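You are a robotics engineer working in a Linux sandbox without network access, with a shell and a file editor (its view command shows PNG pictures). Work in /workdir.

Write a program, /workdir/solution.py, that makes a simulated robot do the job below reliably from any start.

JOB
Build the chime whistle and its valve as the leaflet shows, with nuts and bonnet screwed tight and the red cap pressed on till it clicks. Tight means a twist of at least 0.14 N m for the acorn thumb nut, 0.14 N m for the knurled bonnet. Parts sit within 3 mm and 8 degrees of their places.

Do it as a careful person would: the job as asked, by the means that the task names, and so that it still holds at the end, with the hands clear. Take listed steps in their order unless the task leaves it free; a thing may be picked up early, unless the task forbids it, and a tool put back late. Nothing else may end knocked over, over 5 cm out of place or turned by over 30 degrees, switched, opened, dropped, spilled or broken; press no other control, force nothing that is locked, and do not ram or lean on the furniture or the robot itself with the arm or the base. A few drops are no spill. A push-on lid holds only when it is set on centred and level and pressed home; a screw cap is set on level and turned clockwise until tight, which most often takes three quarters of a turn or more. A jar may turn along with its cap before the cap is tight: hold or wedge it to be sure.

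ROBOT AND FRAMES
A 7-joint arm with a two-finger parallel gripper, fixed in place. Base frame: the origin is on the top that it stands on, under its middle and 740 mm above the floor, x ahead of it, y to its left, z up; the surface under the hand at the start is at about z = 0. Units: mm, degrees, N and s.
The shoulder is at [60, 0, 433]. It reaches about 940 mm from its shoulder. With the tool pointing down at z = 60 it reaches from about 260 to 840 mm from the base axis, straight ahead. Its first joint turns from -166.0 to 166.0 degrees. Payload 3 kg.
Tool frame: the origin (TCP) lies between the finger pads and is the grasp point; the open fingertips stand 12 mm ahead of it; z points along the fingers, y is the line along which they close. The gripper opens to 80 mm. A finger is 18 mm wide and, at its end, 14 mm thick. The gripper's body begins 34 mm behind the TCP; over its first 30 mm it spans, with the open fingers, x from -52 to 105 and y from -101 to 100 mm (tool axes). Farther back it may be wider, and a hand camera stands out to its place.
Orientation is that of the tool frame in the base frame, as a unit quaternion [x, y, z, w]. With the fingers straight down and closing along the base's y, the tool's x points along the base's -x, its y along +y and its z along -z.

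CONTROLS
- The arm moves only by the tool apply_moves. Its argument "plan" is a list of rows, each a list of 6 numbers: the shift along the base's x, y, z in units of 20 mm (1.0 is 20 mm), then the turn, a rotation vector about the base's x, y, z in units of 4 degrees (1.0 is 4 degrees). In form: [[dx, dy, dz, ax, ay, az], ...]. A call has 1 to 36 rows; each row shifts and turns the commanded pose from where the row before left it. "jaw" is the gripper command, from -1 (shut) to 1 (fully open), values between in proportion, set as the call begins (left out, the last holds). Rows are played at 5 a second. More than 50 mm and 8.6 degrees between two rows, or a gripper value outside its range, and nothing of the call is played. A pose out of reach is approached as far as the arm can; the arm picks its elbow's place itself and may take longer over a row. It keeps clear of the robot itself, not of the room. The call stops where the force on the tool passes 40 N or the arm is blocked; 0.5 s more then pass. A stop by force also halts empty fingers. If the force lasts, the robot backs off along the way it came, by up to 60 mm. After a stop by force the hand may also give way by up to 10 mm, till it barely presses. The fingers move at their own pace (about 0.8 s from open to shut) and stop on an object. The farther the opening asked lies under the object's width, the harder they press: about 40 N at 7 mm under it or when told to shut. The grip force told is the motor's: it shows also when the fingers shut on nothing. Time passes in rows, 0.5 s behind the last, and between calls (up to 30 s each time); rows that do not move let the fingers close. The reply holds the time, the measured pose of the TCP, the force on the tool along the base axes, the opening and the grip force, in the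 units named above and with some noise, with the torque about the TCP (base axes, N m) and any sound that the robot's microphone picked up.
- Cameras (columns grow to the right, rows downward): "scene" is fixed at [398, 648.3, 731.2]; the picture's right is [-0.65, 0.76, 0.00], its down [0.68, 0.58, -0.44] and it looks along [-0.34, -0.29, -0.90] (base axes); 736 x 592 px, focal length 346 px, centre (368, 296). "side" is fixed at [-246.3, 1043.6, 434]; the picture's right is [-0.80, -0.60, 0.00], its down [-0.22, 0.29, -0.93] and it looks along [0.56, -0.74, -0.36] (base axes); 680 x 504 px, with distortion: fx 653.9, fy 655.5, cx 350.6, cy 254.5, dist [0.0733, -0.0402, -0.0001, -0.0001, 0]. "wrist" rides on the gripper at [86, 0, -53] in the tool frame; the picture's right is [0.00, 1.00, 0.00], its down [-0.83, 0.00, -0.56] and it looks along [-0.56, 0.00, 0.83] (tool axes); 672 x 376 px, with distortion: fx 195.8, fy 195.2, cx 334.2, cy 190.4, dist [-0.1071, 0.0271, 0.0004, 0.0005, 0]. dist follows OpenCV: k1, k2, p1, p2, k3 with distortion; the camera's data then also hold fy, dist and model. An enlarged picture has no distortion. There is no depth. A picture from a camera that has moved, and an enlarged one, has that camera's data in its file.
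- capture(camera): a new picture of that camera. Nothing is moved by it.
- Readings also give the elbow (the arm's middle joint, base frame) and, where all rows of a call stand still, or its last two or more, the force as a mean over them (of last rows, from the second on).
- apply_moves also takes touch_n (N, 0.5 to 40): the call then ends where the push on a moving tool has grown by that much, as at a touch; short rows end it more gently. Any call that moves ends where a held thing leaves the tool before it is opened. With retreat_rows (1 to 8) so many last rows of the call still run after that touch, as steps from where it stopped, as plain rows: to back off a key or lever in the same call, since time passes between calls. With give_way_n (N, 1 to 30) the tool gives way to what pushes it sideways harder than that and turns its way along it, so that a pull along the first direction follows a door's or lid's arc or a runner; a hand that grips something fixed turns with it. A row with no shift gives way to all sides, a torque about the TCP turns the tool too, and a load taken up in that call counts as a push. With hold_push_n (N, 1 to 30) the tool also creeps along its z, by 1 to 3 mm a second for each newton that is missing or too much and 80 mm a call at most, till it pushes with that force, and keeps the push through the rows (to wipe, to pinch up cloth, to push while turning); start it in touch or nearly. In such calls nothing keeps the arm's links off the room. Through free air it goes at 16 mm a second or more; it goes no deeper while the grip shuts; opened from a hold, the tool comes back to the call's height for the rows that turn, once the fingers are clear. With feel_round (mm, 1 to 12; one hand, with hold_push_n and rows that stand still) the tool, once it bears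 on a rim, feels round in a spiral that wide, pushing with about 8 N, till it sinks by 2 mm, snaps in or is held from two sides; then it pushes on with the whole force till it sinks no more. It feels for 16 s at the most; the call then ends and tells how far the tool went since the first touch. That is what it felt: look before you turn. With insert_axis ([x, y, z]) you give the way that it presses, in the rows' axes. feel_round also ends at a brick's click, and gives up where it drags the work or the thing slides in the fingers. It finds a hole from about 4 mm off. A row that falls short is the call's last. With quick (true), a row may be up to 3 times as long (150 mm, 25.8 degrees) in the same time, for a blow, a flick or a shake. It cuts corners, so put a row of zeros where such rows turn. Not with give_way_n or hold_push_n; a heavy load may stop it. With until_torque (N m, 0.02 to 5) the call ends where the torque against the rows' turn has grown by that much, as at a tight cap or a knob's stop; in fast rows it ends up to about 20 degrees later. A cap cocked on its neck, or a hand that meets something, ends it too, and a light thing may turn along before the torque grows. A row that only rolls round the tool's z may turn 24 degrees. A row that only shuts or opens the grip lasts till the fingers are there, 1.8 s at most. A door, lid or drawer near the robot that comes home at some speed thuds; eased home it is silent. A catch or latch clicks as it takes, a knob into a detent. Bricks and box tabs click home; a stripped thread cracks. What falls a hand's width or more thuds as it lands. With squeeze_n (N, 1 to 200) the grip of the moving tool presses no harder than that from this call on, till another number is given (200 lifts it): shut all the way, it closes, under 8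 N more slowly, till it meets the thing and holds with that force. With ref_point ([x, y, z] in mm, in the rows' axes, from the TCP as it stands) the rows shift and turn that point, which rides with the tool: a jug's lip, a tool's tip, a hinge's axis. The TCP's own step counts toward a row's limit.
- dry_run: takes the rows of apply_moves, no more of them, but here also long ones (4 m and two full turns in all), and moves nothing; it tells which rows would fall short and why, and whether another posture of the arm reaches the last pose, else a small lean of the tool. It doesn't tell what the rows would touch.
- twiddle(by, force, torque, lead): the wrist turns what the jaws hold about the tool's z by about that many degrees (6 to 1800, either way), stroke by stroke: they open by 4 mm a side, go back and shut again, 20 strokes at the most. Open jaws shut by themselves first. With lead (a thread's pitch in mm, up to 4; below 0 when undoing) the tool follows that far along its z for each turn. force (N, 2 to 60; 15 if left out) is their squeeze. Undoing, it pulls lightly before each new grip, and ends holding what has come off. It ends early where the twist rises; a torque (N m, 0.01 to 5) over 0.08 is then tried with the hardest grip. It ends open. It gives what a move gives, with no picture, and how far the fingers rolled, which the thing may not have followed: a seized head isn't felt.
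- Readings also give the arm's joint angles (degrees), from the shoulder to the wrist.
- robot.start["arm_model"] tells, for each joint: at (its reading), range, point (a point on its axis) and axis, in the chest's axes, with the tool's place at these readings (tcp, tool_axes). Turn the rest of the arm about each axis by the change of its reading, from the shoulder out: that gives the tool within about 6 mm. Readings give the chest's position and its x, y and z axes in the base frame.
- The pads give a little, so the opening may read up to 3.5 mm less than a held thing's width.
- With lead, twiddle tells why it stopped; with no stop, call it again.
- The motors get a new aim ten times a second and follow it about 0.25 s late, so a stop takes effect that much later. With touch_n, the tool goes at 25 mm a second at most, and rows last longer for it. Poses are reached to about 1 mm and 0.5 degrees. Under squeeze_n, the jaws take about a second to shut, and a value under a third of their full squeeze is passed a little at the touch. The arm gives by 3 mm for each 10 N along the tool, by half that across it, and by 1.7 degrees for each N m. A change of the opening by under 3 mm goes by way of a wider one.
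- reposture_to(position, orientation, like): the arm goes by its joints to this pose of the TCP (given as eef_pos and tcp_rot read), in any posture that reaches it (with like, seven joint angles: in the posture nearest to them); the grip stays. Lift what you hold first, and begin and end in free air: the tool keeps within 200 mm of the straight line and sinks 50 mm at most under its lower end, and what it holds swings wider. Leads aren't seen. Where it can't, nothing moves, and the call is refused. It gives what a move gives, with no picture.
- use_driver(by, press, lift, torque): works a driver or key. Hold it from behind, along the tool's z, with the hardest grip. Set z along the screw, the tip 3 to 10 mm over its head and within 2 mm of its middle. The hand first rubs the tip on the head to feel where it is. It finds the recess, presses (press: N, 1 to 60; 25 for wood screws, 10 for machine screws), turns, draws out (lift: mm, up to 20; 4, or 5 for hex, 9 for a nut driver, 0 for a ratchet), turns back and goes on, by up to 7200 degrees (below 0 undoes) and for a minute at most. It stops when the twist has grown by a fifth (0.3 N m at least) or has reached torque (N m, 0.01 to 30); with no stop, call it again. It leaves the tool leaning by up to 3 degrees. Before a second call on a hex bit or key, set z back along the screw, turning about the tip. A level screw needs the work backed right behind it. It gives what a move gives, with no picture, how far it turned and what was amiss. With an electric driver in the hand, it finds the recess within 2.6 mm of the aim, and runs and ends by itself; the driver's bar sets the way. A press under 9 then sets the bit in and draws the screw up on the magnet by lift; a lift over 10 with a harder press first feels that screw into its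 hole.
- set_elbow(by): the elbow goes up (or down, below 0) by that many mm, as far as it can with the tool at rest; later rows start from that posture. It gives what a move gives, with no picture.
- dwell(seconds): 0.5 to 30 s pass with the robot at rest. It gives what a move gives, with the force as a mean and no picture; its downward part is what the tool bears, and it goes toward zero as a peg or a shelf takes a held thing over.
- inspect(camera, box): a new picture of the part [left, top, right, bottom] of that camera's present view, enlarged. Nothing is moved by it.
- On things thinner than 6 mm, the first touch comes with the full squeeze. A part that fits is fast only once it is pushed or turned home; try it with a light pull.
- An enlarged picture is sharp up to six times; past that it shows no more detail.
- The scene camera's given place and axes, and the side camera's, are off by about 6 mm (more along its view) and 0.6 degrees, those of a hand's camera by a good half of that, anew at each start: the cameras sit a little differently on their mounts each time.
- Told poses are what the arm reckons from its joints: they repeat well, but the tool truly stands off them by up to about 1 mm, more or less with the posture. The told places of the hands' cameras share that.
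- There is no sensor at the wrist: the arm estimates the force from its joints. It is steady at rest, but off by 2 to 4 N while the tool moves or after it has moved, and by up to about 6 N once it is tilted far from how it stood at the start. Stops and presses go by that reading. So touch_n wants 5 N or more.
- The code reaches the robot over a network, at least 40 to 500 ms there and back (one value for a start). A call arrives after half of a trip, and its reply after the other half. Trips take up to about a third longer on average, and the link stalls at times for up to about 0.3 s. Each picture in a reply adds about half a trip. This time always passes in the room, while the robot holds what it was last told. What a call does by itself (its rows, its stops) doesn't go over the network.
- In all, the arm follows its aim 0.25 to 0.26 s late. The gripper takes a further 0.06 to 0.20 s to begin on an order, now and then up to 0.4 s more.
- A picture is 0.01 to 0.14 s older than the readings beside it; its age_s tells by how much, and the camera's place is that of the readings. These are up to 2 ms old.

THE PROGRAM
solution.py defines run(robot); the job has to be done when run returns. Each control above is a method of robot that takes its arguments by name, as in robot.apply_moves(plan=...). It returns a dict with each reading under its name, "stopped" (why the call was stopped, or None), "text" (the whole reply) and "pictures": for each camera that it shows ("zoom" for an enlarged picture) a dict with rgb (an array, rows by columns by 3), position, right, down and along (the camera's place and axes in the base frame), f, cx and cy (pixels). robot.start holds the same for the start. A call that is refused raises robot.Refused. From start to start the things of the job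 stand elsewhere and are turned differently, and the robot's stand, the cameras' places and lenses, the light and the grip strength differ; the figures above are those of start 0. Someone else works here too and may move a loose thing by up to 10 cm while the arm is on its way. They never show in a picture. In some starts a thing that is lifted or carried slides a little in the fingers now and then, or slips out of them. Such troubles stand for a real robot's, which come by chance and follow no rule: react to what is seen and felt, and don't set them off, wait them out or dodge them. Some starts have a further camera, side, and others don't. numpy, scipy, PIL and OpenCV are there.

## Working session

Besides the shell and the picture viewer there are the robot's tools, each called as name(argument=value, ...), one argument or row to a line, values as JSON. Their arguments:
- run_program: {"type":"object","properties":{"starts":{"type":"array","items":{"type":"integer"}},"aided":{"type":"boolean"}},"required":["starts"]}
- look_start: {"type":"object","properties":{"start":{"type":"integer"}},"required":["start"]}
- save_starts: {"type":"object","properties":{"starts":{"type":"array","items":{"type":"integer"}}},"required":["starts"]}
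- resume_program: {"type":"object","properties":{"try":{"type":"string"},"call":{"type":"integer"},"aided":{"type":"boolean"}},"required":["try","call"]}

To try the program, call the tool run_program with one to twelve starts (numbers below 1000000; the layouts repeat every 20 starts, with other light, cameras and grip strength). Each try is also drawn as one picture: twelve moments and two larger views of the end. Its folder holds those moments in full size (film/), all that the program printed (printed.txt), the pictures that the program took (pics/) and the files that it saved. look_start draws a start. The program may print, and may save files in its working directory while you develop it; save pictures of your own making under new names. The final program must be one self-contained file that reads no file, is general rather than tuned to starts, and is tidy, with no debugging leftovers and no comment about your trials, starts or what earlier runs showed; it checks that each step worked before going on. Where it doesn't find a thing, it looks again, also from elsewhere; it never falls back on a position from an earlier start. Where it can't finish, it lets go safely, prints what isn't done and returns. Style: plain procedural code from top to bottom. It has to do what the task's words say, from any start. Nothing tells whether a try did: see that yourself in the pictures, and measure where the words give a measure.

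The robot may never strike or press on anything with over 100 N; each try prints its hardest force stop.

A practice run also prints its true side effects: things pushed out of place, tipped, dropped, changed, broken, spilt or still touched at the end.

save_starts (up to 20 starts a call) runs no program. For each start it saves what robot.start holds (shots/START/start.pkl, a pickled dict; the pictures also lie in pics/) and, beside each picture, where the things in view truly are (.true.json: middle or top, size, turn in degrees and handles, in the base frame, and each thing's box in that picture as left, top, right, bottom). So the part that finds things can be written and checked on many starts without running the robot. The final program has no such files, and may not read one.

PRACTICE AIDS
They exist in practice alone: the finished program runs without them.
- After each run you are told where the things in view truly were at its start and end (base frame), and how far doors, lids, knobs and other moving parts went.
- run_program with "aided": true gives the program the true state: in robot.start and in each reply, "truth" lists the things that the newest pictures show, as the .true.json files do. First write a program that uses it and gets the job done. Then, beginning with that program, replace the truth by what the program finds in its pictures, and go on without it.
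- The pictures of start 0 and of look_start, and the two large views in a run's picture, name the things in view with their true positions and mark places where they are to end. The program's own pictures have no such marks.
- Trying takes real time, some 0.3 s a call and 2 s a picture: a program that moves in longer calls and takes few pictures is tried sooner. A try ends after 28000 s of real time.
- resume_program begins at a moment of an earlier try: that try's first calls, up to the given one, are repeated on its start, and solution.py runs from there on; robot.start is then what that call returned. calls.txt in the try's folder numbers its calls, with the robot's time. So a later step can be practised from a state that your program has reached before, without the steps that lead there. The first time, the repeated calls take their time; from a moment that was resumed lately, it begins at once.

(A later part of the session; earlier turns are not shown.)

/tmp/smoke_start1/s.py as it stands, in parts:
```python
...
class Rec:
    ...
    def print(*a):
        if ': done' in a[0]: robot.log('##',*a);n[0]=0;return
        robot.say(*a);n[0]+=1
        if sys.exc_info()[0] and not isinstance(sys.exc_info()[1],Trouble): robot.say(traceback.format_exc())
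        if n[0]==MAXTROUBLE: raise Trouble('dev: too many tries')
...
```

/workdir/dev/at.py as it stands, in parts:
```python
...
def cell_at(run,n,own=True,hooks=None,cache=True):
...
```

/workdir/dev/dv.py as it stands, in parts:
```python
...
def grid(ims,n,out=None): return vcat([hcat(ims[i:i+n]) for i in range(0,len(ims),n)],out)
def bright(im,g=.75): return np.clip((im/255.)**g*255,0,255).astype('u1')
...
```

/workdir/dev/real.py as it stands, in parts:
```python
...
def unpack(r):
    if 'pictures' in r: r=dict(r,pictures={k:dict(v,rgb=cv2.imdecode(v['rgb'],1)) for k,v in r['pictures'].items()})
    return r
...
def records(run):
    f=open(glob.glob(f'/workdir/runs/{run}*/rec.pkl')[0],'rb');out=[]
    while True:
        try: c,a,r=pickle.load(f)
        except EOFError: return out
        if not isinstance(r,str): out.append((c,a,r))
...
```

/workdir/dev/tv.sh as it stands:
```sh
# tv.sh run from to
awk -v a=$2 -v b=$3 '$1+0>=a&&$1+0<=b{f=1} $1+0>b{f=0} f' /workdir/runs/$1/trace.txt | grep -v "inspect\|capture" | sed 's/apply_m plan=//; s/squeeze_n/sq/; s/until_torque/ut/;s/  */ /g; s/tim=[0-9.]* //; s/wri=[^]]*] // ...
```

View /tmp/a.png

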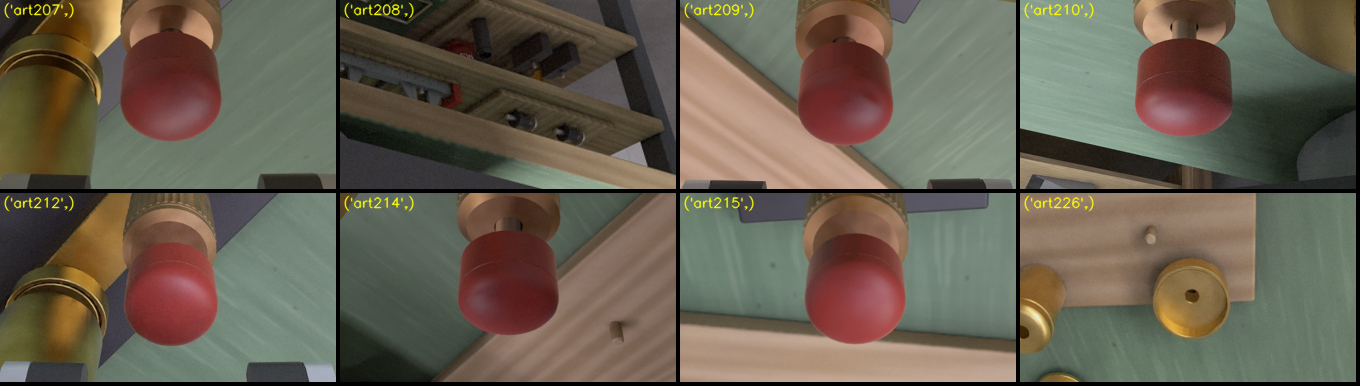

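```bash
cd /workdir; cat dev/end.py; W=190 sh dev/tv.sh 027_start208 478 560
```

```text
"""end.py run-number: the last close look of each try, with the sounds and stops"""
from at import *
ims=[]
for d in sorted(glob.glob(f'runs/{sys.argv[1]}_*')):
    R=records(os.path.basename(d));r=unpack([r[2] for r in R if r[0]=='inspect'][-1]);t=open(d+'/trace.txt').read()
    print(d,'snap',t.count('heard: snap'),'crack',t.count('crack'),'thud',t.count('thud'),'torque stops',t.count('torque grew'),'done',t.count(': done'))
    ims.append(txt(cv2.resize(bright(r['pictures']['zoom']['rgb']),None,fx=.5,fy=.5,interpolation=cv2.INTER_AREA),(d[-6:],)))
grid(ims,4,'/tmp/a.png')
478 12x[ 0. 0. -0.7 0. 0. -259.2] jaw=-1 sq=34 -> eef=[307.9 360.9 148.0] for=[1.4 -0.2 0.6] ope=19.1 joi=[87.4 21.0 -25.8 146.2 32.6 17.3 -70.8]
 TEXT stops so far: 2 the hardest at 40 N | stopped in row 9: the force on the tool passed its limit at 40 N (the readings are from after the stop)
479 1x[0. 0. 0. 0. 0. 0.] jaw=-0.32 sq=200 -> eef=[307.9 360.9 148.0] for=[-0.4 1.1 -0.1] ope=27.1 joi=[87.4 21.0 -25.8 146.2 32.6 17.4 -70.8]
 TEXT stops so far: 2 the hardest at 40 N
480 1x[-0.2 0.3 0. -0.2 -0.3 0. ] -> eef=[308.0 361.0 148.0] for=[0.2 -0.6 0.3] ope=27.1 joi=[88.1 21.2 -26.5 146.1 31.8 17.4 -69.9]
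 TEXT stops so far: 2 the hardest at 40 N
481 8x[ 0. 0. 0. 0. 0. 148.] jaw=-0.32 sq=200 -> eef=[307.6 361.4 147.8] for=[0.2 -0.4 0.2] ope=27.1 joi=[52.9 18.2 2.2 147.9 -3.3 13.7 -192.4]
 TEXT stops so far: 2 the hardest at 40 N
482 6x[ 0. 0. 0. 0. 0. -25.] jaw=-1 sq=34 ut=0.14 -> eef=[308.4 361.2 147.9] for=[-0.8 1.1 0.4] ope=18.8 joi=[52.6 18.2 2.3 147.9 -2.9 13.8 -190.2]
 TEXT stops so far: 2 the hardest at 40 N | stopped in row 3: the torque grew by the amount asked
483 1x[0. 0. 0. 0. 0. 0.] jaw=-0.32 sq=200 -> eef=[308.5 361.2 147.9] for=[-0.2 1.0 0.1] ope=27.7 joi=[52.7 18.2 2.2 147.9 -3.0 13.7 -190.2]
 TEXT stops so far: 2 the hardest at 40 N
484 1x[-0.7 -0. 0.1 -0.2 0.1 2.7] -> eef=[307.3 360.4 147.9] for=[-0.1 -1.2 -0.8] ope=27.7 joi=[52.0 18.1 2.8 148.0 -3.8 13.6 -192.2]
 TEXT stops so far: 2 the hardest at 40 N
485 6x[ 0. 0. 0. 0. 0. -25.] jaw=-1 sq=34 ut=0.14 -> eef=[308.2 361.1 147.9] for=[-0.5 -0.8 0.6] ope=18.8 joi=[52.8 18.2 2.1 147.9 -2.8 13.8 -187.0]
 TEXT stops so far: 2 the hardest at 40 N | stopped in row 3: the torque grew by the amount asked
486 1x[0. 0. 0. 0. 0. 0.] jaw=-0.32 sq=200 -> eef=[308.2 361.1 147.9] for=[-0.1 0.3 -0.1] ope=26.7 joi=[52.8 18.2 2.1 147.9 -2.9 13.8 -187.2]
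 TEXT stops so far: 2 the hardest at 40 N
487 1x[-0.5 0.1 0.1 -0.2 0. 6. ] -> eef=[308.0 361.3 147.9] for=[0.6 1.4 -1.4] ope=26.7 joi=[51.1 18.2 3.5 147.8 -4.7 13.8 -191.9]
 TEXT stops so far: 2 the hardest at 40 N
488 2x[ 0. 0. 20. 0. 0. 0.] -> eef=[307.9 361.0 167.5] for=[-1.4 1.5 0.2] ope=26.7 joi=[50.2 14.6 4.6 148.6 -4.1 16.6 -192.3]
 TEXT stops so far: 2 the hardest at 40 N
489 3x[ 0. 0. 24. 0. 0. 0.] -> eef=[307.9 360.7 191.5] for=[1.2 0.7 -1.0] ope=26.7 joi=[49.2 10.3 5.8 149.2 -3.0 20.3 -193.1]
 TEXT stops so far: 2 the hardest at 40 N
## nut on the large bell: done
## spring: the spring cannot be taken
491 1x[0. 0. 0. 0. 0. 0.] jaw=1.0 -> eef=[307.9 360.7 191.4] for=[1.3 0.7 -0.8] ope=79.9 joi=[49.2 10.4 5.8 149.2 -3.0 20.3 -193.1]
 TEXT stops so far: 2 the hardest at 40 N
492 repostu -> eef=[507.0 106.8 294.7] for=[1.0 -0.3 0.9] ope=79.9 joi=[14.7 -3.5 -1.3 146.5 -0.2 33.8 -179.7]
 TEXT stops so far: 2 the hardest at 40 N
495 repostu -> eef=[486.1 106.3 193.7] for=[0.0 -0.3 -0.2] ope=79.9 joi=[9.3 9.8 4.6 154.8 1.6 5.3 -6.4]
 TEXT stops so far: 2 the hardest at 40 N
496 6x[ 0. -0. -113.9 0. 0. 0. ] jaw=-0.51 -> eef=[485.9 106.3 79.7] for=[-0.1 -0.5 -1.2] ope=19.8 joi=[11.8 32.9 1.8 148.1 0.3 -10.8 -5.2]
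 TEXT stops so far: 2 the hardest at 40 N
498 3x[ 4.3 0.6 -48.8 0. -0.1 1.7] -> eef=[490.2 106.5 30.0] for=[0.2 -1.3 -1.0] ope=19.8 joi=[11.5 42.7 1.6 142.6 -0.9 -14.9 -6.5]
 TEXT stops so far: 2 the hardest at 40 N
499 6x[ 0. 0. -16. 0. 0. 0.] touch_n=10 -> eef=[490.2 106.9 14.9] for=[-0.5 0.4 0.0] ope=19.8 joi=[11.6 45.6 1.5 140.9 -0.8 -16.2 -6.5]
 TEXT stops so far: 2 the hardest at 40 N
500 1x[0. 0. 0. 0. 0. 0.] jaw=-1.0 -> eef=[490.2 106.9 14.9] for=[-0.3 0.2 -0.3] ope=10.6 joi=[11.7 45.6 1.5 140.9 -0.8 -16.2 -6.5]
 TEXT stops so far: 2 the hardest at 40 N
502 3x[ 0. 0. 65. 0. 0. 0.] -> eef=[489.7 106.6 79.4] for=[0.2 0.6 -1.9] ope=10.6 joi=[11.1 33.1 2.0 147.5 -1.0 -10.4 -6.3]
 TEXT stops so far: 2 the hardest at 40 N
503 6x[ -0.6 0. 183.6 0. 0. 0. ] -> eef=[488.8 106.9 263.2] for=[-0.7 -0.3 0.3] ope=10.6 joi=[5.3 -2.8 9.1 154.8 4.8 18.1 -9.9]
 TEXT stops so far: 2 the hardest at 40 N
504 repostu -> eef=[457.2 303.4 235.8] for=[-1.4 2.7 0.0] ope=10.6 joi=[37.6 24.6 5.2 113.7 -17.2 72.8 -20.3]
 TEXT stops so far: 2 the hardest at 40 N
505 repostu -> eef=[356.8 448.8 305.1] for=[0.5 3.6 2.1] ope=10.6 joi=[71.0 51.8 0.3 72.8 -38.9 127.3 -31.2]
 TEXT stops so far: 2 the hardest at 40 N
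506 5x[ 0. 0. -80. 0. 0. 0.] -> eef=[356.8 448.8 225.1] for=[0.6 2.8 1.4] ope=10.6 joi=[70.5 60.5 0.6 68.9 -37.3 123.4 -27.7]
 TEXT stops so far: 2 the hardest at 40 N
508 7x[ 0. 0. -109.3 0. 0. 0. ] -> eef=[356.7 448.2 115.1] for=[1.5 1.5 2.4] ope=10.6 joi=[70.5 76.4 0.1 56.2 -36.1 120.6 -25.9]
 TEXT stops so far: 2 the hardest at 40 N
511 3x[ 13.3 -65.4 -0.6 0. 0. 0. ] -> eef=[369.7 383.2 115.5] for=[1.0 4.1 0.6] ope=10.6 joi=[66.4 64.5 0.5 79.6 -36.9 109.9 -20.4]
 TEXT stops so far: 2 the hardest at 40 N
512 4x[ 0. 0. -25.4 0. 0. 0. ] -> eef=[370.1 383.7 89.5] for=[1.0 2.9 0.7] ope=10.6 joi=[66.5 68.6 0.4 76.0 -36.8 109.5 -20.1]
 TEXT stops so far: 2 the hardest at 40 N
513 4x[ 0. 0. -14. 0. 0. 0.] touch_n=12 -> eef=[370.3 384.2 79.5] for=[0.1 2.4 2.5] ope=10.6 joi=[66.6 70.6 0.3 74.0 -36.7 109.8 -20.1]
 TEXT stops so far: 2 the hardest at 40 N | stopped in row 4: the force on the tool changed by as much as was asked
514 1x[0. 0. 0. 0. 0. 0.] jaw=-0.51 -> eef=[370.3 384.2 79.4] for=[1.2 2.3 1.4] ope=19.8 joi=[66.6 70.6 0.3 74.0 -36.7 109.8 -20.1]
 TEXT stops so far: 2 the hardest at 40 N
515 2x[ 0. 0. 20. 0. 0. 0.] -> eef=[370.0 383.6 99.3] for=[1.1 2.7 1.7] ope=19.8 joi=[66.5 67.4 0.4 76.9 -36.9 110.1 -20.3]
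 TEXT stops so far: 2 the hardest at 40 N
516 5x[ 0. 0. 49.1 0. 0. 0. ] -> eef=[370.2 383.6 148.4] for=[0.1 2.7 1.0] ope=19.8 joi=[66.4 60.2 0.6 82.4 -37.3 111.5 -21.2]
 TEXT stops so far: 2 the hardest at 40 N
## spring: done
518 3x[ 0.2 0.3 87.1 0. 0. 0. ] -> eef=[370.1 384.0 235.4] for=[0.4 3.0 0.4] ope=19.8 joi=[66.4 49.1 1.1 88.8 -38.2 115.5 -24.1]
 TEXT stops so far: 2 the hardest at 40 N
519 repostu -> eef=[331.7 311.1 174.7] for=[-0.3 2.9 -0.2] ope=19.8 joi=[53.1 23.7 2.6 128.2 -20.1 65.1 -18.7]
 TEXT stops so far: 2 the hardest at 40 N
520 repostu -> eef=[300.4 230.4 192.0] for=[-0.8 1.4 -0.3] ope=19.8 joi=[42.5 -1.8 1.4 167.8 0.9 14.2 -15.7]
 TEXT stops so far: 2 the hardest at 40 N
521 5x[ 0. 0. -94. 0. 0. 0.] jaw=-0.45 -> eef=[300.8 229.8 98.3] for=[-0.7 0.5 -0.6] ope=21.8 joi=[43.5 22.1 -0.1 162.9 -1.2 -5.1 -14.2]
 TEXT stops so far: 2 the hardest at 40 N
523 3x[ -0.9 -1.2 -49. 0. 0. 0. ] -> eef=[299.9 229.1 48.9] for=[-0.2 0.5 0.1] ope=21.8 joi=[43.8 34.1 -0.4 158.3 -1.1 -12.5 -14.1]
 TEXT stops so far: 2 the hardest at 40 N
524 6x[ 0. 0. -16. 0. 0. 0.] touch_n=10 -> eef=[299.8 229.2 33.1] for=[-0.6 -0.4 0.0] ope=21.8 joi=[43.8 37.7 -0.4 156.6 -1.1 -14.4 -14.1]
 TEXT stops so far: 2 the hardest at 40 N
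525 1x[0. 0. 0. 0. 0. 0.] jaw=-1.0 -> eef=[299.8 229.2 33.1] for=[-0.4 -0.2 -0.4] ope=5.3 joi=[43.8 37.7 -0.4 156.6 -1.1 -14.4 -14.1]
 TEXT stops so far: 2 the hardest at 40 N
527 3x[ 0. 0. 65. 0. 0. 0.] -> eef=[299.3 228.9 97.9] for=[-0.1 0.0 -0.5] ope=5.3 joi=[43.5 22.1 -0.2 163.1 -1.3 -5.2 -14.0]
 TEXT stops so far: 2 the hardest at 40 N
528 2x[-0.2 0.2 45.1 0. 0. 0. ] -> eef=[299.5 228.4 143.1] for=[0.8 1.0 -0.6] ope=5.3 joi=[42.5 10.5 0.8 166.3 -1.3 3.2 -14.1]
 TEXT stops so far: 2 the hardest at 40 N
529 repostu -> eef=[372.3 378.9 203.0] for=[0.8 -0.1 -0.5] ope=5.3 joi=[47.8 14.6 2.5 139.3 -1.8 26.0 -4.5]
 TEXT stops so far: 2 the hardest at 40 N
530 3x[ 0. 0. 0. 0. 0. -0.] -> eef=[372.4 378.8 203.4] for=[0.4 -0.4 -0.4] ope=5.3 joi=[47.8 14.5 2.5 139.4 -1.8 26.0 -4.5]
 TEXT stops so far: 2 the hardest at 40 N
532 6x[ 0. 0. -75.1 0. 0. 0. ] -> eef=[372.1 378.7 127.3] for=[0.5 0.0 0.8] ope=5.3 joi=[50.1 26.4 0.3 137.2 -1.1 16.2 -4.9]
 TEXT stops so far: 2 the hardest at 40 N
535 1x[-0.7 0.4 -0.7 0. 0. 0. ] -> eef=[371.3 379.8 127.4] for=[0.2 -0.4 0.3] ope=5.3 joi=[50.2 26.4 0.3 137.1 -1.1 16.2 -4.8]
 TEXT stops so far: 2 the hardest at 40 N
536 3x[ 0. 0. -16.2 0. 0. 0. ] -> eef=[371.1 379.3 110.9] for=[-0.3 -1.2 -0.3] ope=5.3 joi=[50.2 29.2 0.3 136.3 -1.2 14.3 -4.7]
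 TEXT stops so far: 2 the hardest at 40 N
537 3x[ 0. 0. -11. 0. 0. 0.] touch_n=12 -> eef=[371.5 379.5 99.8] for=[0.0 0.6 -0.3] ope=5.3 joi=[50.2 31.0 0.3 135.7 -1.3 13.1 -4.6]
 TEXT stops so far: 2 the hardest at 40 N
538 2x[ 0.4 0. -1.5 0. 0. 0. ] touch_n=12 -> eef=[371.5 379.2 98.4] for=[0.7 0.4 -1.4] ope=5.3 joi=[50.2 31.3 0.2 135.6 -1.3 12.9 -4.7]
 TEXT stops so far: 2 the hardest at 40 N
539 1x[0. 0. 0. 0. 0. 0.] jaw=-0.65 -> eef=[371.5 379.1 98.3] for=[1.2 0.3 -0.7] ope=14.2 joi=[50.2 31.3 0.3 135.6 -1.3 12.9 -4.7]
 TEXT stops so far: 2 the hardest at 40 N
540 2x[ 0. 0. 20. 0. 0. 0.] -> eef=[371.8 379.0 118.4] for=[0.5 0.2 -0.7] ope=14.2 joi=[50.0 27.9 0.4 136.8 -1.4 15.1 -4.7]
 TEXT stops so far: 2 the hardest at 40 N
541 3x[ 0. 0. 23. 0. 0. 0.] -> eef=[372.0 378.8 141.5] for=[1.1 0.1 -1.3] ope=14.2 joi=[49.7 24.1 0.6 137.8 -1.4 17.8 -4.7]
 TEXT stops so far: 2 the hardest at 40 N
543 5x[ 3.2 3.9 75.6 7.9 -5.9 -5.6] -> eef=[375.1 383.3 217.0] for=[0.5 -1.0 -1.2] ope=14.2 joi=[50.2 11.9 0.3 144.7 -0.3 13.6 0.3]
 TEXT stops so far: 2 the hardest at 40 N
545 repostu -> eef=[367.3 375.4 217.1] for=[-0.5 1.1 -0.4] ope=14.2 joi=[49.4 14.8 1.2 133.0 -0.2 42.4 -179.8]
 TEXT stops so far: 2 the hardest at 40 N
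## plunger: the plunger is not on its seat
547 1x[0. 0. 0. 0. 0. 0.] jaw=1.0 -> eef=[367.3 375.4 217.1] for=[-0.6 1.0 0.5] ope=79.9 joi=[49.5 14.8 1.2 133.0 -0.2 42.4 -179.8]
 TEXT stops so far: 2 the hardest at 40 N
548 repostu -> eef=[398.5 374.9 264.5] for=[-1.3 -0.4 0.7] ope=79.9 joi=[43.4 10.0 2.6 131.8 10.9 44.2 -132.9]
 TEXT stops so far: 2 the hardest at 40 N
551 repostu -> eef=[368.7 384.2 216.8] for=[-0.6 -0.5 -0.6] ope=79.9 joi=[49.5 12.1 1.7 141.4 21.2 22.9 -78.9]
 TEXT stops so far: 2 the hardest at 40 N
553 repostu -> eef=[375.4 374.9 216.9] for=[0.2 1.0 -0.3] ope=79.9 joi=[57.1 12.8 -5.8 138.8 -17.6 30.0 106.1]
 TEXT stops so far: 2 the hardest at 40 N
## plunger: done
555 repostu -> eef=[422.0 121.3 141.7] for=[-1.1 0.7 0.0] ope=79.9 joi=[-3.6 16.0 18.8 152.7 -5.5 20.3 -12.1]
 TEXT stops so far: 2 the hardest at 40 N
556 repostu -> eef=[348.4 -43.1 125.0] for=[-0.1 1.1 -0.3] ope=79.9 joi=[-70.2 20.3 47.4 166.9 0.4 10.1 -126.4]
 TEXT stops so far: 2 the hardest at 40 N
557 4x[ -0. 0. -40.5 0. 0. 0. ] jaw=0.05 -> eef=[348.5 -43.5 83.9] for=[-1.1 -0.8 -1.3] ope=41.9 joi=[-55.5 28.8 31.2 163.6 -3.6 3.0 -125.2]
 TEXT stops so far: 2 the hardest at 40 N
559 3x[ 1.4 -1.1 -49. -0.2 -0. 0.1] -> eef=[349.7 -45.0 34.8] for=[0.1 -0.8 0.3] ope=41.9 joi=[-46.8 39.3 21.6 158.5 -5.2 -3.5 -126.0]
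 TEXT stops so far: 2 the hardest at 40 N
560 6x[ 0. 0. -16. 0. 0. 0.] touch_n=10 -> eef=[349.4 -44.8 19.3] for=[-1.7 -0.2 -0.6] ope=41.9 joi=[-44.9 42.7 19.6 156.7 -5.4 -5.3 -126.2]
 TEXT stops so far: 2 the hardest at 40 N
```

```bash
cd /workdir; cat dev/at.py; cat > dev/pics.py <<'EOF'
"""pics.py run from to: all pictures taken between two calls"""
from at import *
run=sys.argv[1];a,b=int(sys.argv[2]),int(sys.argv[3])
R=records(run);ims=[]
for n,r in enumerate(R,1):
    if a<=n<=b and r[0] in('inspect','capture'):
        rep=unpack(r[2]);pic=list(rep['pictures'].values())[0]['rgb']
        s=420/max(pic.shape[:2])
        im=cv2.resize(bright(pic),None,fx=s,fy=s,interpolation=cv2.INTER_AREA)
        ims.append(txt(im,(n,)))
grid(ims,int(sys.argv[4]) if len(sys.argv)>4 else 4,'/tmp/a.png')
EOF
dev/py dev/pics.py 027_start208 490 554
```

```text
"""the cell of a recorded run at call n (replayed with the run's own code, or with core if own=False)"""
import sys,os,re,types;sys.path.insert(0,'/workdir/dev')
from real import *
def own_code(run):
    t=open(glob.glob(f'/workdir/runs/{run}*/solution.py')[0]).read().split('# ---- practice tracing')[0]
    m=types.ModuleType('own');exec(compile(t,'own','exec'),m.__dict__);return m
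def cell_at(run,n,own=True,hooks=None,cache=True):
    c=f'/tmp/cell_{run}_{n}.pkl'
    if cache and own and not hooks and os.path.exists(c): return pickle.load(open(c,'rb'))
    m=own_code(run) if own else core
    S=sorted((int(f[:-4].split('_')[-1]),int(f.split('_')[-2]),f) for f in glob.glob(f'/workdir/runs/{run}*/state_*.pkl'))
    S=[s for s in S if s[0]<=n];rb=Replay(run,n)
    if hooks: hooks(m,rb)
    try:
        if S:
            cell=pickle.load(open(S[-1][2],'rb'));cell['robot']=rb
            while rb.n<S[-1][0]: rb.n+=not isinstance(pickle.load(rb.f)[2],str)
            m.carry_out(cell,m.STEPS[S[-1][1]])
        else:
            cell=m.new_cell(rb);m.search(cell,list(m.SHAPES),m.specks(cell,m.survey_furniture(cell)),10)
    except (Replay.End,m.Trouble): pass
    cell={k:v for k,v in cell.items() if k!='robot'};cell['truth']=rb.truth
    if own: pickle.dump(cell,open(c,'wb'))
    return cell
def view_at(run,n,cell,R=None):
    R=R or records(run);c,a,r=R[n];r=unpack(r);v=as_view(list(r['pictures'].values())[-1] if c!='inspect' else r['pictures']['zoom'])
    o=[x[2]['opening'] for x in R[:n] if 'opening' in x[2]][-1]
    offset,axes=cell['mount'];T=v['told_R'].T@axes;v['tool']=(v['told_p']-T@offset,T,o);return correct(v,cell['error'])
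def overlay(v,cell,g=.75):
    im=bright(v['rgb'],g);O,F,B=room_of(cell)[0]
    for o,f,b in list(zip(O,F,B))[1:]:
        if np.abs(b).max()<1000: dots(im,v,o+box_edges(*b,8)[0]@f.T,(0,255,255))
    for p in cell['loose']: dots(im,v,outline(SHAPES[p['name']],p['foot'],p['axis'],v['p'])[0][::3],(255,0,255))
    return im
```

View /tmp/a.png

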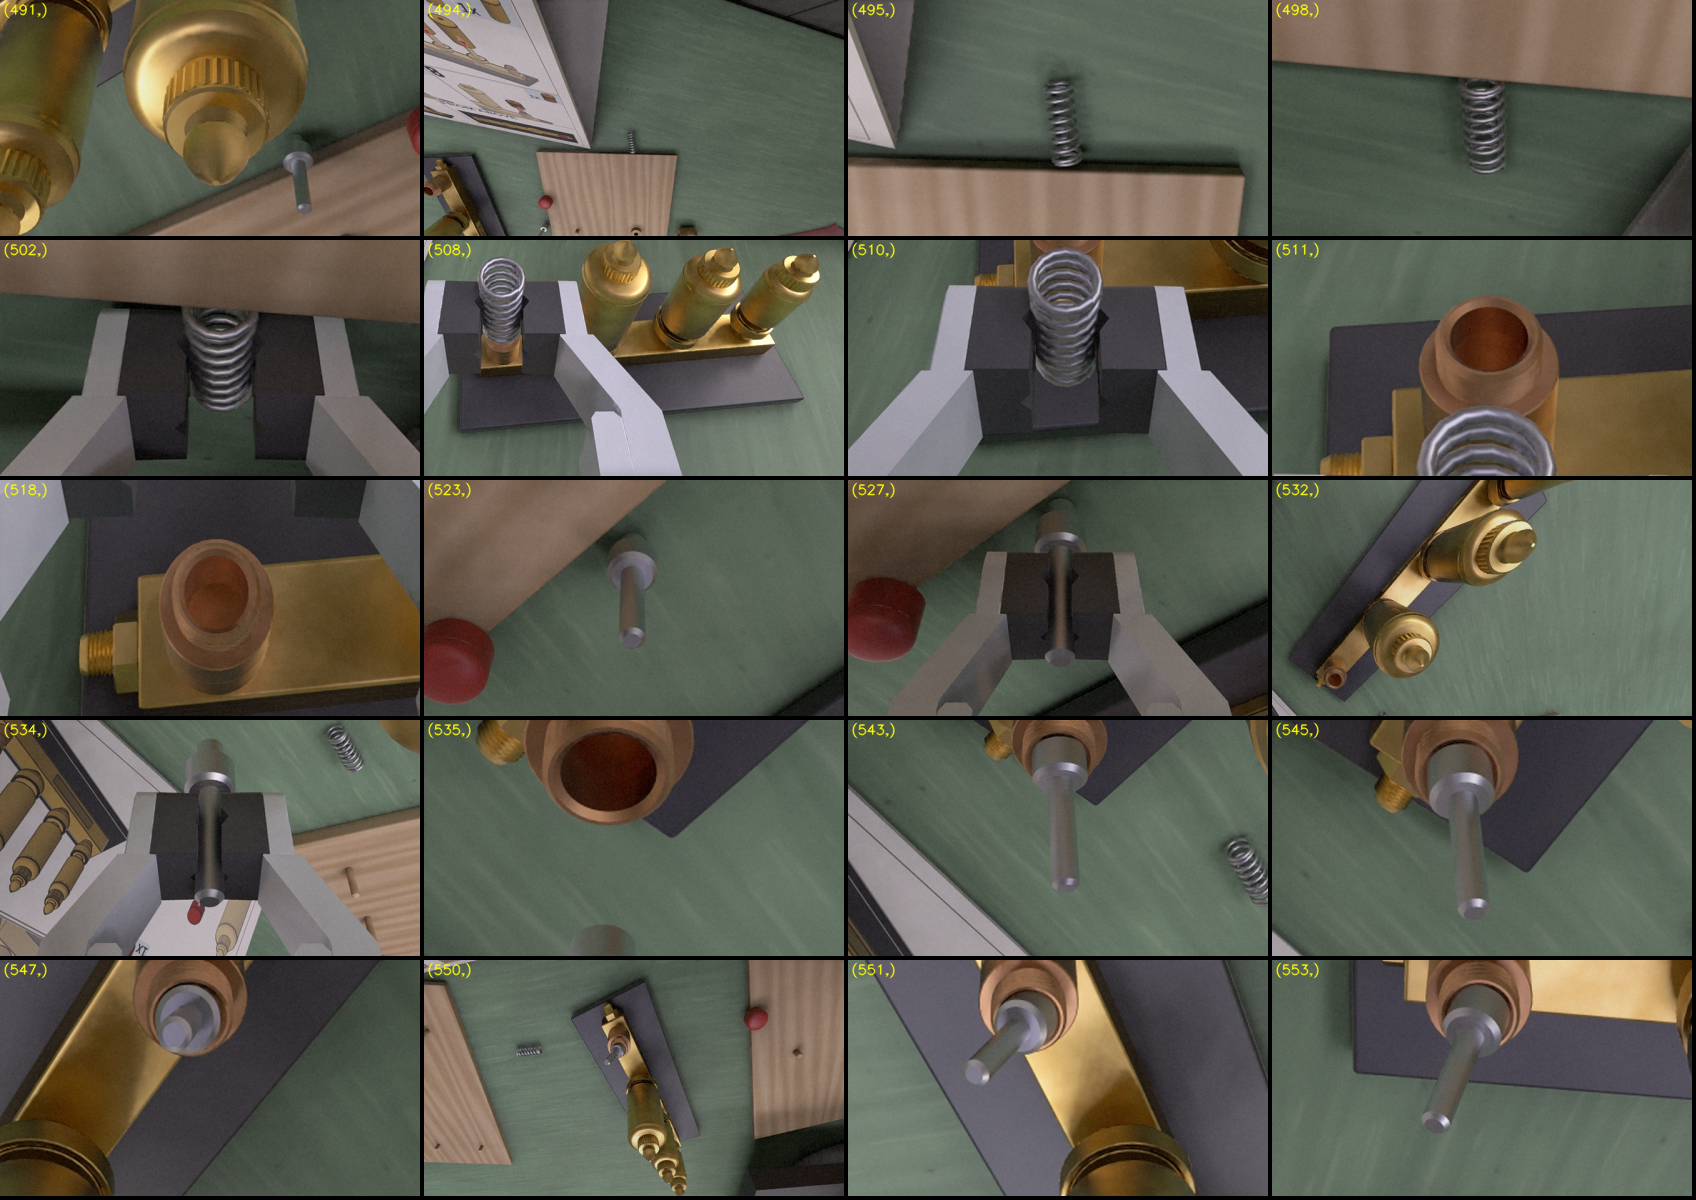

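```bash
cd /workdir; cat dev/real.py | head -60; cat > /tmp/t.py <<'EOF'
from at import *
run='027_start208'
R=records(run)
for n in range(485,545):
    r=R[n][2]
    if isinstance(r,dict) and 'truth' in r:
        for t in r['truth']:
            if 'spring' in str(t.get('name','')): print(n,R[n][0],{k:v for k,v in t.items() if k!='box'})
for n in (498,502,510,513):
    c=cell_at(run,n)
    print(n,c['held'] and {k:(np.round(v,2) if isinstance(v,np.ndarray) else v) for k,v in c['held'].items() if k not in('open',)},[ (p['name'],p['foot'].round(1),p['axis'].round(2)) for p in c['loose'] if p['name']=='spring'])
    print(c['p'],c['R'].round(2))
EOF
dev/py /tmp/t.py
```

```text
"""traced, recorded runs; Replay plays a record back"""
import sys,os;sys.path.insert(0,'/workdir/dev')
from dv import *
def pack(r):
    r=dict(r)
    if 'pictures' in r: r['pictures']={k:dict(v,rgb=cv2.imencode('.png',np.asarray(v['rgb']))[1]) for k,v in r['pictures'].items() if k in('wrist','zoom')}
    return r
def unpack(r):
    if 'pictures' in r: r=dict(r,pictures={k:dict(v,rgb=cv2.imdecode(v['rgb'],1)) for k,v in r['pictures'].items()})
    return r
class Rec:
    def __init__(s,robot,n=0):
        s.robot=robot;s.start=robot.start;s.Refused=robot.Refused;s.n=n;s.t=0;s.f=open('rec.pkl','wb');pickle.dump(('start',{},pack(robot.start)),s.f)
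    def __getattr__(s,control):
        def call(**a):
            try: r=getattr(s.robot,control)(**a)
            except s.Refused as e: pickle.dump((control,a,str(e)),s.f);s.log('REFUSED',control,e);raise
            s.n+=1;s.t=r.get('time',s.t);pickle.dump((control,a,pack(r) if control in('capture','inspect') else {k:v for k,v in r.items() if k!='pictures'}),s.f);s.f.flush()
            b={k:(round(v,2) if k=='jaw' else v if k!='plan' else f'{len(v)}x{(np.sum(v,0)*[20,20,20,4,4,4]).round(1)}') for k,v in a.items() if k not in('orientation','position','like','camera')}
            s.log(s.n,control[:7],*[f'{k}={v}' for k,v in b.items()],'->',*[f'{k[:3]}={r[k]}' for k in('time','eef_pos','force','wrist_torque','opening','joint angles') if k in r])
            rest=r.get('text','').split('chest axes')[-1].split('\n')[1:] if 'eef_pos' in r else []
            if rest: s.log('    TEXT',' | '.join(rest)[:300])
            return r
        return call
    def log(s,*a):
        with open('trace.txt','a') as f: print(*a,file=f)
    def say(s,*a): print(f'[{s.n} {s.t:.0f}s]',*a);s.log('##',*a)
class Replay:
    class Refused(Exception): pass
    class End(BaseException): pass
    def __init__(s,run,upto=10**9):
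        s.f=open(glob.glob(f'/workdir/runs/{run}*/rec.pkl')[0] if '/' not in run else run,'rb');s.start=unpack(pickle.load(s.f)[2]);s.n=0;s.upto=upto;s.t=0;s.truth=s.start.get('truth')
    def __getattr__(s,control):
        def call(**a):
            if s.n>=s.upto: raise Replay.End
            try: c,b,r=pickle.load(s.f)
            except EOFError: raise Replay.End
            if c!=control: print('DIVERGED',s.n,c,control);raise Replay.End
            if isinstance(r,str): raise s.Refused(r)
            s.n+=1;s.t=r.get('time',s.t);s.truth=r.get('truth',s.truth);return unpack(r)
        return call
    def log(s,*a): pass
    def say(s,*a): print(f'[{s.n} {s.t:.0f}s]',*a)
def records(run):
    f=open(glob.glob(f'/workdir/runs/{run}*/rec.pkl')[0],'rb');out=[]
    while True:
        try: c,a,r=pickle.load(f)
        except EOFError: return out
        if not isinstance(r,str): out.append((c,a,r))
def snapshot(cell,tag): pickle.dump({k:v for k,v in cell.items() if k not in('robot',)},open(f'state_{tag}.pkl','wb'))
def play(robot,ks=None,budget=1e9,tries=20):
    """core.run on a subset of the steps, with snapshots"""
    co=core.carry_out;t0=time.time();n=[0]
    def pr(*a):
        if ': done' in a[0]: robot.log('##',*a);n[0]=0;return
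        robot.say(*a);n[0]+=1
        if n[0]==tries: raise Trouble('dev: too many tries')
    core.print=pr
    def carry(cell,step):
        k=[s['title'] for s in STEPS].index(step['title'])
485 apply_moves {'name': 'valve spring', 'centre': [491.0, 107.0, 6.0], 'size': [12.0, 11.0, 30.0], 'yaw': 110.0, 'tilt': 90, 'foot_top_z': [-2.0, 14.0]}
486 apply_moves {'name': 'valve spring', 'centre': [491.0, 107.0, 6.0], 'size': [12.0, 11.0, 30.0], 'yaw': 110.0, 'tilt': 90, 'foot_top_z': [-2.0, 14.0]}
487 apply_moves {'name': 'valve spring', 'centre': [491.0, 107.0, 6.0], 'size': [12.0, 11.0, 30.0], 'yaw': 110.0, 'tilt': 90, 'foot_top_z': [-2.0, 14.0]}
488 apply_moves {'name': 'valve spring', 'centre': [491.0, 107.0, 6.0], 'size': [12.0, 11.0, 30.0], 'yaw': 110.0, 'tilt': 90, 'foot_top_z': [-2.0, 14.0]}
489 apply_moves {'name': 'valve spring', 'centre': [491.0, 107.0, 6.0], 'size': [12.0, 11.0, 30.0], 'yaw': 110.0, 'tilt': 90, 'foot_top_z': [-2.0, 14.0]}
490 inspect {'name': 'valve spring', 'centre': [491.0, 107.0, 6.0], 'size': [12.0, 11.0, 30.0], 'yaw': 110.0, 'tilt': 90, 'foot_top_z': [-2.0, 14.0]}
491 apply_moves {'name': 'valve spring', 'centre': [491.0, 107.0, 6.0], 'size': [12.0, 11.0, 30.0], 'yaw': 110.0, 'tilt': 90, 'foot_top_z': [-2.0, 14.0]}
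492 reposture_to {'name': 'valve spring', 'centre': [491.0, 107.0, 6.0], 'size': [12.0, 11.0, 30.0], 'yaw': 110.0, 'tilt': 90, 'foot_top_z': [-2.0, 14.0]}
493 inspect {'name': 'valve spring', 'centre': [491.0, 107.0, 6.0], 'size': [12.0, 11.0, 30.0], 'yaw': 110.0, 'tilt': 90, 'foot_top_z': [-2.0, 14.0]}
494 inspect {'name': 'valve spring', 'centre': [491.0, 107.0, 6.0], 'size': [12.0, 11.0, 30.0], 'yaw': 110.0, 'tilt': 90, 'foot_top_z': [-2.0, 14.0]}
495 reposture_to {'name': 'valve spring', 'centre': [491.0, 107.0, 6.0], 'size': [12.0, 11.0, 30.0], 'yaw': 110.0, 'tilt': 90, 'foot_top_z': [-2.0, 14.0]}
496 apply_moves {'name': 'valve spring', 'centre': [491.0, 107.0, 6.0], 'size': [12.0, 11.0, 30.0], 'yaw': 110.0, 'tilt': 90, 'foot_top_z': [-2.0, 14.0]}
497 inspect {'name': 'valve spring', 'centre': [491.0, 107.0, 6.0], 'size': [12.0, 11.0, 30.0], 'yaw': 110.0, 'tilt': 90, 'foot_top_z': [-2.0, 14.0]}
498 apply_moves {'name': 'valve spring', 'centre': [491.0, 107.0, 6.0], 'size': [12.0, 11.0, 30.0], 'yaw': 110.0, 'tilt': 90, 'foot_top_z': [-2.0, 14.0]}
499 apply_moves {'name': 'valve spring', 'centre': [491.0, 107.0, 6.0], 'size': [12.0, 11.0, 30.0], 'yaw': 110.0, 'tilt': 90, 'foot_top_z': [-2.0, 14.0]}
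500 apply_moves {'name': 'valve spring', 'centre': [491.0, 108.0, 6.0], 'size': [12.0, 11.0, 30.0], 'yaw': 109.0, 'tilt': 92, 'foot_top_z': [-2.0, 15.0]}
501 inspect {'name': 'valve spring', 'centre': [491.0, 108.0, 6.0], 'size': [12.0, 11.0, 30.0], 'yaw': 109.0, 'tilt': 92, 'foot_top_z': [-2.0, 15.0]}
502 apply_moves {'name': 'valve spring', 'centre': [490.0, 107.0, 71.0], 'size': [12.0, 11.0, 30.0], 'yaw': 109.0, 'tilt': 91, 'foot_top_z': [62.0, 79.0]}
503 apply_moves {'name': 'valve spring', 'centre': [490.0, 107.0, 255.0], 'size': [12.0, 11.0, 30.0], 'yaw': 109.0, 'tilt': 91, 'foot_top_z': [246.0, 263.0]}
504 reposture_to {'name': 'valve spring', 'centre': [455.0, 299.0, 229.0], 'size': [12.0, 11.0, 30.0], 'yaw': 129.0, 'tilt': 134, 'foot_top_z': [213.0, 245.0]}
505 reposture_to {'name': 'valve spring', 'centre': [359.0, 440.0, 304.0], 'size': [12.0, 11.0, 30.0], 'yaw': 148.0, 'tilt': 178, 'foot_top_z': [289.0, 320.0]}
506 apply_moves {'name': 'valve spring', 'centre': [358.0, 441.0, 224.0], 'size': [12.0, 11.0, 30.0], 'yaw': 148.0, 'tilt': 178, 'foot_top_z': [209.0, 240.0]}
507 inspect {'name': 'valve spring', 'centre': [358.0, 441.0, 224.0], 'size': [12.0, 11.0, 30.0], 'yaw': 148.0, 'tilt': 178, 'foot_top_z': [209.0, 240.0]}
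508 apply_moves {'name': 'valve spring', 'centre': [358.0, 440.0, 115.0], 'size': [12.0, 11.0, 30.0], 'yaw': 148.0, 'tilt': 178, 'foot_top_z': [99.0, 130.0]}
509 inspect {'name': 'valve spring', 'centre': [358.0, 440.0, 115.0], 'size': [12.0, 11.0, 30.0], 'yaw': 148.0, 'tilt': 178, 'foot_top_z': [99.0, 130.0]}
510 inspect {'name': 'valve spring', 'centre': [358.0, 440.0, 115.0], 'size': [12.0, 11.0, 30.0], 'yaw': 148.0, 'tilt': 178, 'foot_top_z': [99.0, 130.0]}
511 apply_moves {'name': 'valve spring', 'centre': [371.0, 375.0, 115.0], 'size': [12.0, 11.0, 30.0], 'yaw': 148.0, 'tilt': 178, 'foot_top_z': [100.0, 130.0]}
512 apply_moves {'name': 'valve spring', 'centre': [372.0, 375.0, 89.0], 'size': [12.0, 11.0, 30.0], 'yaw': 148.0, 'tilt': 178, 'foot_top_z': [74.0, 104.0]}
513 apply_moves {'name': 'valve spring', 'centre': [372.0, 376.0, 79.0], 'size': [12.0, 11.0, 30.0], 'yaw': 148.0, 'tilt': 178, 'foot_top_z': [64.0, 94.0]}
514 apply_moves {'name': 'valve spring', 'centre': [358.0, 495.0, 6.0], 'size': [12.0, 11.0, 30.0], 'yaw': 178.0, 'tilt': 90, 'foot_top_z': [-2.0, 14.0]}
515 apply_moves {'name': 'valve spring', 'centre': [358.0, 495.0, 6.0], 'size': [12.0, 11.0, 30.0], 'yaw': 178.0, 'tilt': 90, 'foot_top_z': [-2.0, 14.0]}
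516 apply_moves {'name': 'valve spring', 'centre': [358.0, 495.0, 6.0], 'size': [12.0, 11.0, 30.0], 'yaw': 178.0, 'tilt': 90, 'foot_top_z': [-2.0, 14.0]}
517 inspect {'name': 'valve spring', 'centre': [358.0, 495.0, 6.0], 'size': [12.0, 11.0, 30.0], 'yaw': 178.0, 'tilt': 90, 'foot_top_z': [-2.0, 14.0]}
518 apply_moves {'name': 'valve spring', 'centre': [358.0, 495.0, 6.0], 'size': [12.0, 11.0, 30.0], 'yaw': 178.0, 'tilt': 90, 'foot_top_z': [-2.0, 14.0]}
519 reposture_to {'name': 'valve spring', 'centre': [358.0, 495.0, 6.0], 'size': [12.0, 11.0, 30.0], 'yaw': 178.0, 'tilt': 90, 'foot_top_z': [-2.0, 14.0]}
520 reposture_to {'name': 'valve spring', 'centre': [358.0, 495.0, 6.0], 'size': [12.0, 11.0, 30.0], 'yaw': 178.0, 'tilt': 90, 'foot_top_z': [-2.0, 14.0]}
521 apply_moves {'name': 'valve spring', 'centre': [358.0, 495.0, 6.0], 'size': [12.0, 11.0, 30.0], 'yaw': 178.0, 'tilt': 90, 'foot_top_z': [-2.0, 14.0]}
522 inspect {'name': 'valve spring', 'centre': [358.0, 495.0, 6.0], 'size': [12.0, 11.0, 30.0], 'yaw': 178.0, 'tilt': 90, 'foot_top_z': [-2.0, 14.0]}
523 apply_moves {'name': 'valve spring', 'centre': [358.0, 495.0, 6.0], 'size': [12.0, 11.0, 30.0], 'yaw': 178.0, 'tilt': 90, 'foot_top_z': [-2.0, 14.0]}
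524 apply_moves {'name': 'valve spring', 'centre': [358.0, 495.0, 6.0], 'size': [12.0, 11.0, 30.0], 'yaw': 178.0, 'tilt': 90, 'foot_top_z': [-2.0, 14.0]}
525 apply_moves {'name': 'valve spring', 'centre': [358.0, 495.0, 6.0], 'size': [12.0, 11.0, 30.0], 'yaw': 178.0, 'tilt': 90, 'foot_top_z': [-2.0, 14.0]}
526 inspect {'name': 'valve spring', 'centre': [358.0, 495.0, 6.0], 'size': [12.0, 11.0, 30.0], 'yaw': 178.0, 'tilt': 90, 'foot_top_z': [-2.0, 14.0]}
527 apply_moves {'name': 'valve spring', 'centre': [358.0, 495.0, 6.0], 'size': [12.0, 11.0, 30.0], 'yaw': 178.0, 'tilt': 90, 'foot_top_z': [-2.0, 14.0]}
528 apply_moves {'name': 'valve spring', 'centre': [358.0, 495.0, 6.0], 'size': [12.0, 11.0, 30.0], 'yaw': 178.0, 'tilt': 90, 'foot_top_z': [-2.0, 14.0]}
529 reposture_to {'name': 'valve spring', 'centre': [358.0, 495.0, 6.0], 'size': [12.0, 11.0, 30.0], 'yaw': 178.0, 'tilt': 90, 'foot_top_z': [-2.0, 14.0]}
530 apply_moves {'name': 'valve spring', 'centre': [358.0, 495.0, 6.0], 'size': [12.0, 11.0, 30.0], 'yaw': 178.0, 'tilt': 90, 'foot_top_z': [-2.0, 14.0]}
531 inspect {'name': 'valve spring', 'centre': [358.0, 495.0, 6.0], 'size': [12.0, 11.0, 30.0], 'yaw': 178.0, 'tilt': 90, 'foot_top_z': [-2.0, 14.0]}
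532 apply_moves {'name': 'valve spring', 'centre': [358.0, 495.0, 6.0], 'size': [12.0, 11.0, 30.0], 'yaw': 178.0, 'tilt': 90, 'foot_top_z': [-2.0, 14.0]}
533 inspect {'name': 'valve spring', 'centre': [358.0, 495.0, 6.0], 'size': [12.0, 11.0, 30.0], 'yaw': 178.0, 'tilt': 90, 'foot_top_z': [-2.0, 14.0]}
534 inspect {'name': 'valve spring', 'centre': [358.0, 495.0, 6.0], 'size': [12.0, 11.0, 30.0], 'yaw': 178.0, 'tilt': 90, 'foot_top_z': [-2.0, 14.0]}
535 apply_moves {'name': 'valve spring', 'centre': [358.0, 495.0, 6.0], 'size': [12.0, 11.0, 30.0], 'yaw': 178.0, 'tilt': 90, 'foot_top_z': [-2.0, 14.0]}
536 apply_moves {'name': 'valve spring', 'centre': [358.0, 495.0, 6.0], 'size': [12.0, 11.0, 30.0], 'yaw': 178.0, 'tilt': 90, 'foot_top_z': [-2.0, 14.0]}
537 apply_moves {'name': 'valve spring', 'centre': [358.0, 495.0, 6.0], 'size': [12.0, 11.0, 30.0], 'yaw': 178.0, 'tilt': 90, 'foot_top_z': [-2.0, 14.0]}
538 apply_moves {'name': 'valve spring', 'centre': [358.0, 495.0, 6.0], 'size': [12.0, 11.0, 30.0], 'yaw': 178.0, 'tilt': 90, 'foot_top_z': [-2.0, 14.0]}
539 apply_moves {'name': 'valve spring', 'centre': [358.0, 495.0, 6.0], 'size': [12.0, 11.0, 30.0], 'yaw': 178.0, 'tilt': 90, 'foot_top_z': [-2.0, 14.0]}
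540 apply_moves {'name': 'valve spring', 'centre': [358.0, 495.0, 6.0], 'size': [12.0, 11.0, 30.0], 'yaw': 178.0, 'tilt': 90, 'foot_top_z': [-2.0, 14.0]}
541 apply_moves {'name': 'valve spring', 'centre': [358.0, 495.0, 6.0], 'size': [12.0, 11.0, 30.0], 'yaw': 178.0, 'tilt': 90, 'foot_top_z': [-2.0, 14.0]}
542 inspect {'name': 'valve spring', 'centre': [358.0, 495.0, 6.0], 'size': [12.0, 11.0, 30.0], 'yaw': 178.0, 'tilt': 90, 'foot_top_z': [-2.0, 14.0]}
543 apply_moves {'name': 'valve spring', 'centre': [358.0, 495.0, 6.0], 'size': [12.0, 11.0, 30.0], 'yaw': 178.0, 'tilt': 90, 'foot_top_z': [-2.0, 14.0]}
544 inspect {'name': 'valve spring', 'centre': [358.0, 495.0, 6.0], 'size': [12.0, 11.0, 30.0], 'yaw': 178.0, 'tilt': 90, 'foot_top_z': [-2.0, 14.0]}
spring: the spring cannot be taken
498 None [('spring', array([509. , 113.4,   5.9]), array([-0.94, -0.34, -0.  ]))]
[490.2 106.5  30. ] [[-0.93 -0.34  0.16]
 [-0.34  0.94  0.06]
 [-0.17  0.   -0.99]]
spring: the spring cannot be taken
502 {'name': 'spring', 'axis': array([ 0.99, -0.  , -0.17]), 'foot': array([-20.54,  -0.21,   8.83]), 'width': 11.5, 'pivot': array([5.5, 0. , 8. ]), 'gap': 10.6, 'look': {'name': 'spring', 'axis': array([ 0.98, -0.  , -0.17]), 'foot': array([-18.85,  -0.21,   7.72]), 'width': 11.5, 'pivot': array([5.5, 0. , 8. ]), 'gap': 10.6, 'support': np.float64(0.6439222351833315)}} []
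[489.7 106.6  79.4] [[-0.93 -0.34  0.16]
 [-0.34  0.94  0.06]
 [-0.17  0.   -0.99]]
spring: the spring cannot be taken
510 {'name': 'spring', 'axis': array([ 0.99, -0.  , -0.17]), 'foot': array([-20.54,  -0.21,   8.83]), 'width': 11.5, 'pivot': array([5.5, 0. , 8. ]), 'gap': 10.6, 'look': {'name': 'spring', 'axis': array([ 0.98, -0.  , -0.17]), 'foot': array([-18.85,  -0.21,   7.72]), 'width': 11.5, 'pivot': array([5.5, 0. , 8. ]), 'gap': 10.6, 'support': np.float64(0.6439222351833315)}} []
[356.7 448.2 115.1] [[ 0.03 -0.98  0.2 ]
 [-0.17 -0.2  -0.97]
 [ 0.99 -0.   -0.17]]
spring: the spring cannot be taken
513 None []
[370.3 384.2  79.5] [[ 0.03 -0.98  0.19]
 [-0.16 -0.2  -0.97]
 [ 0.99 -0.   -0.16]]
```

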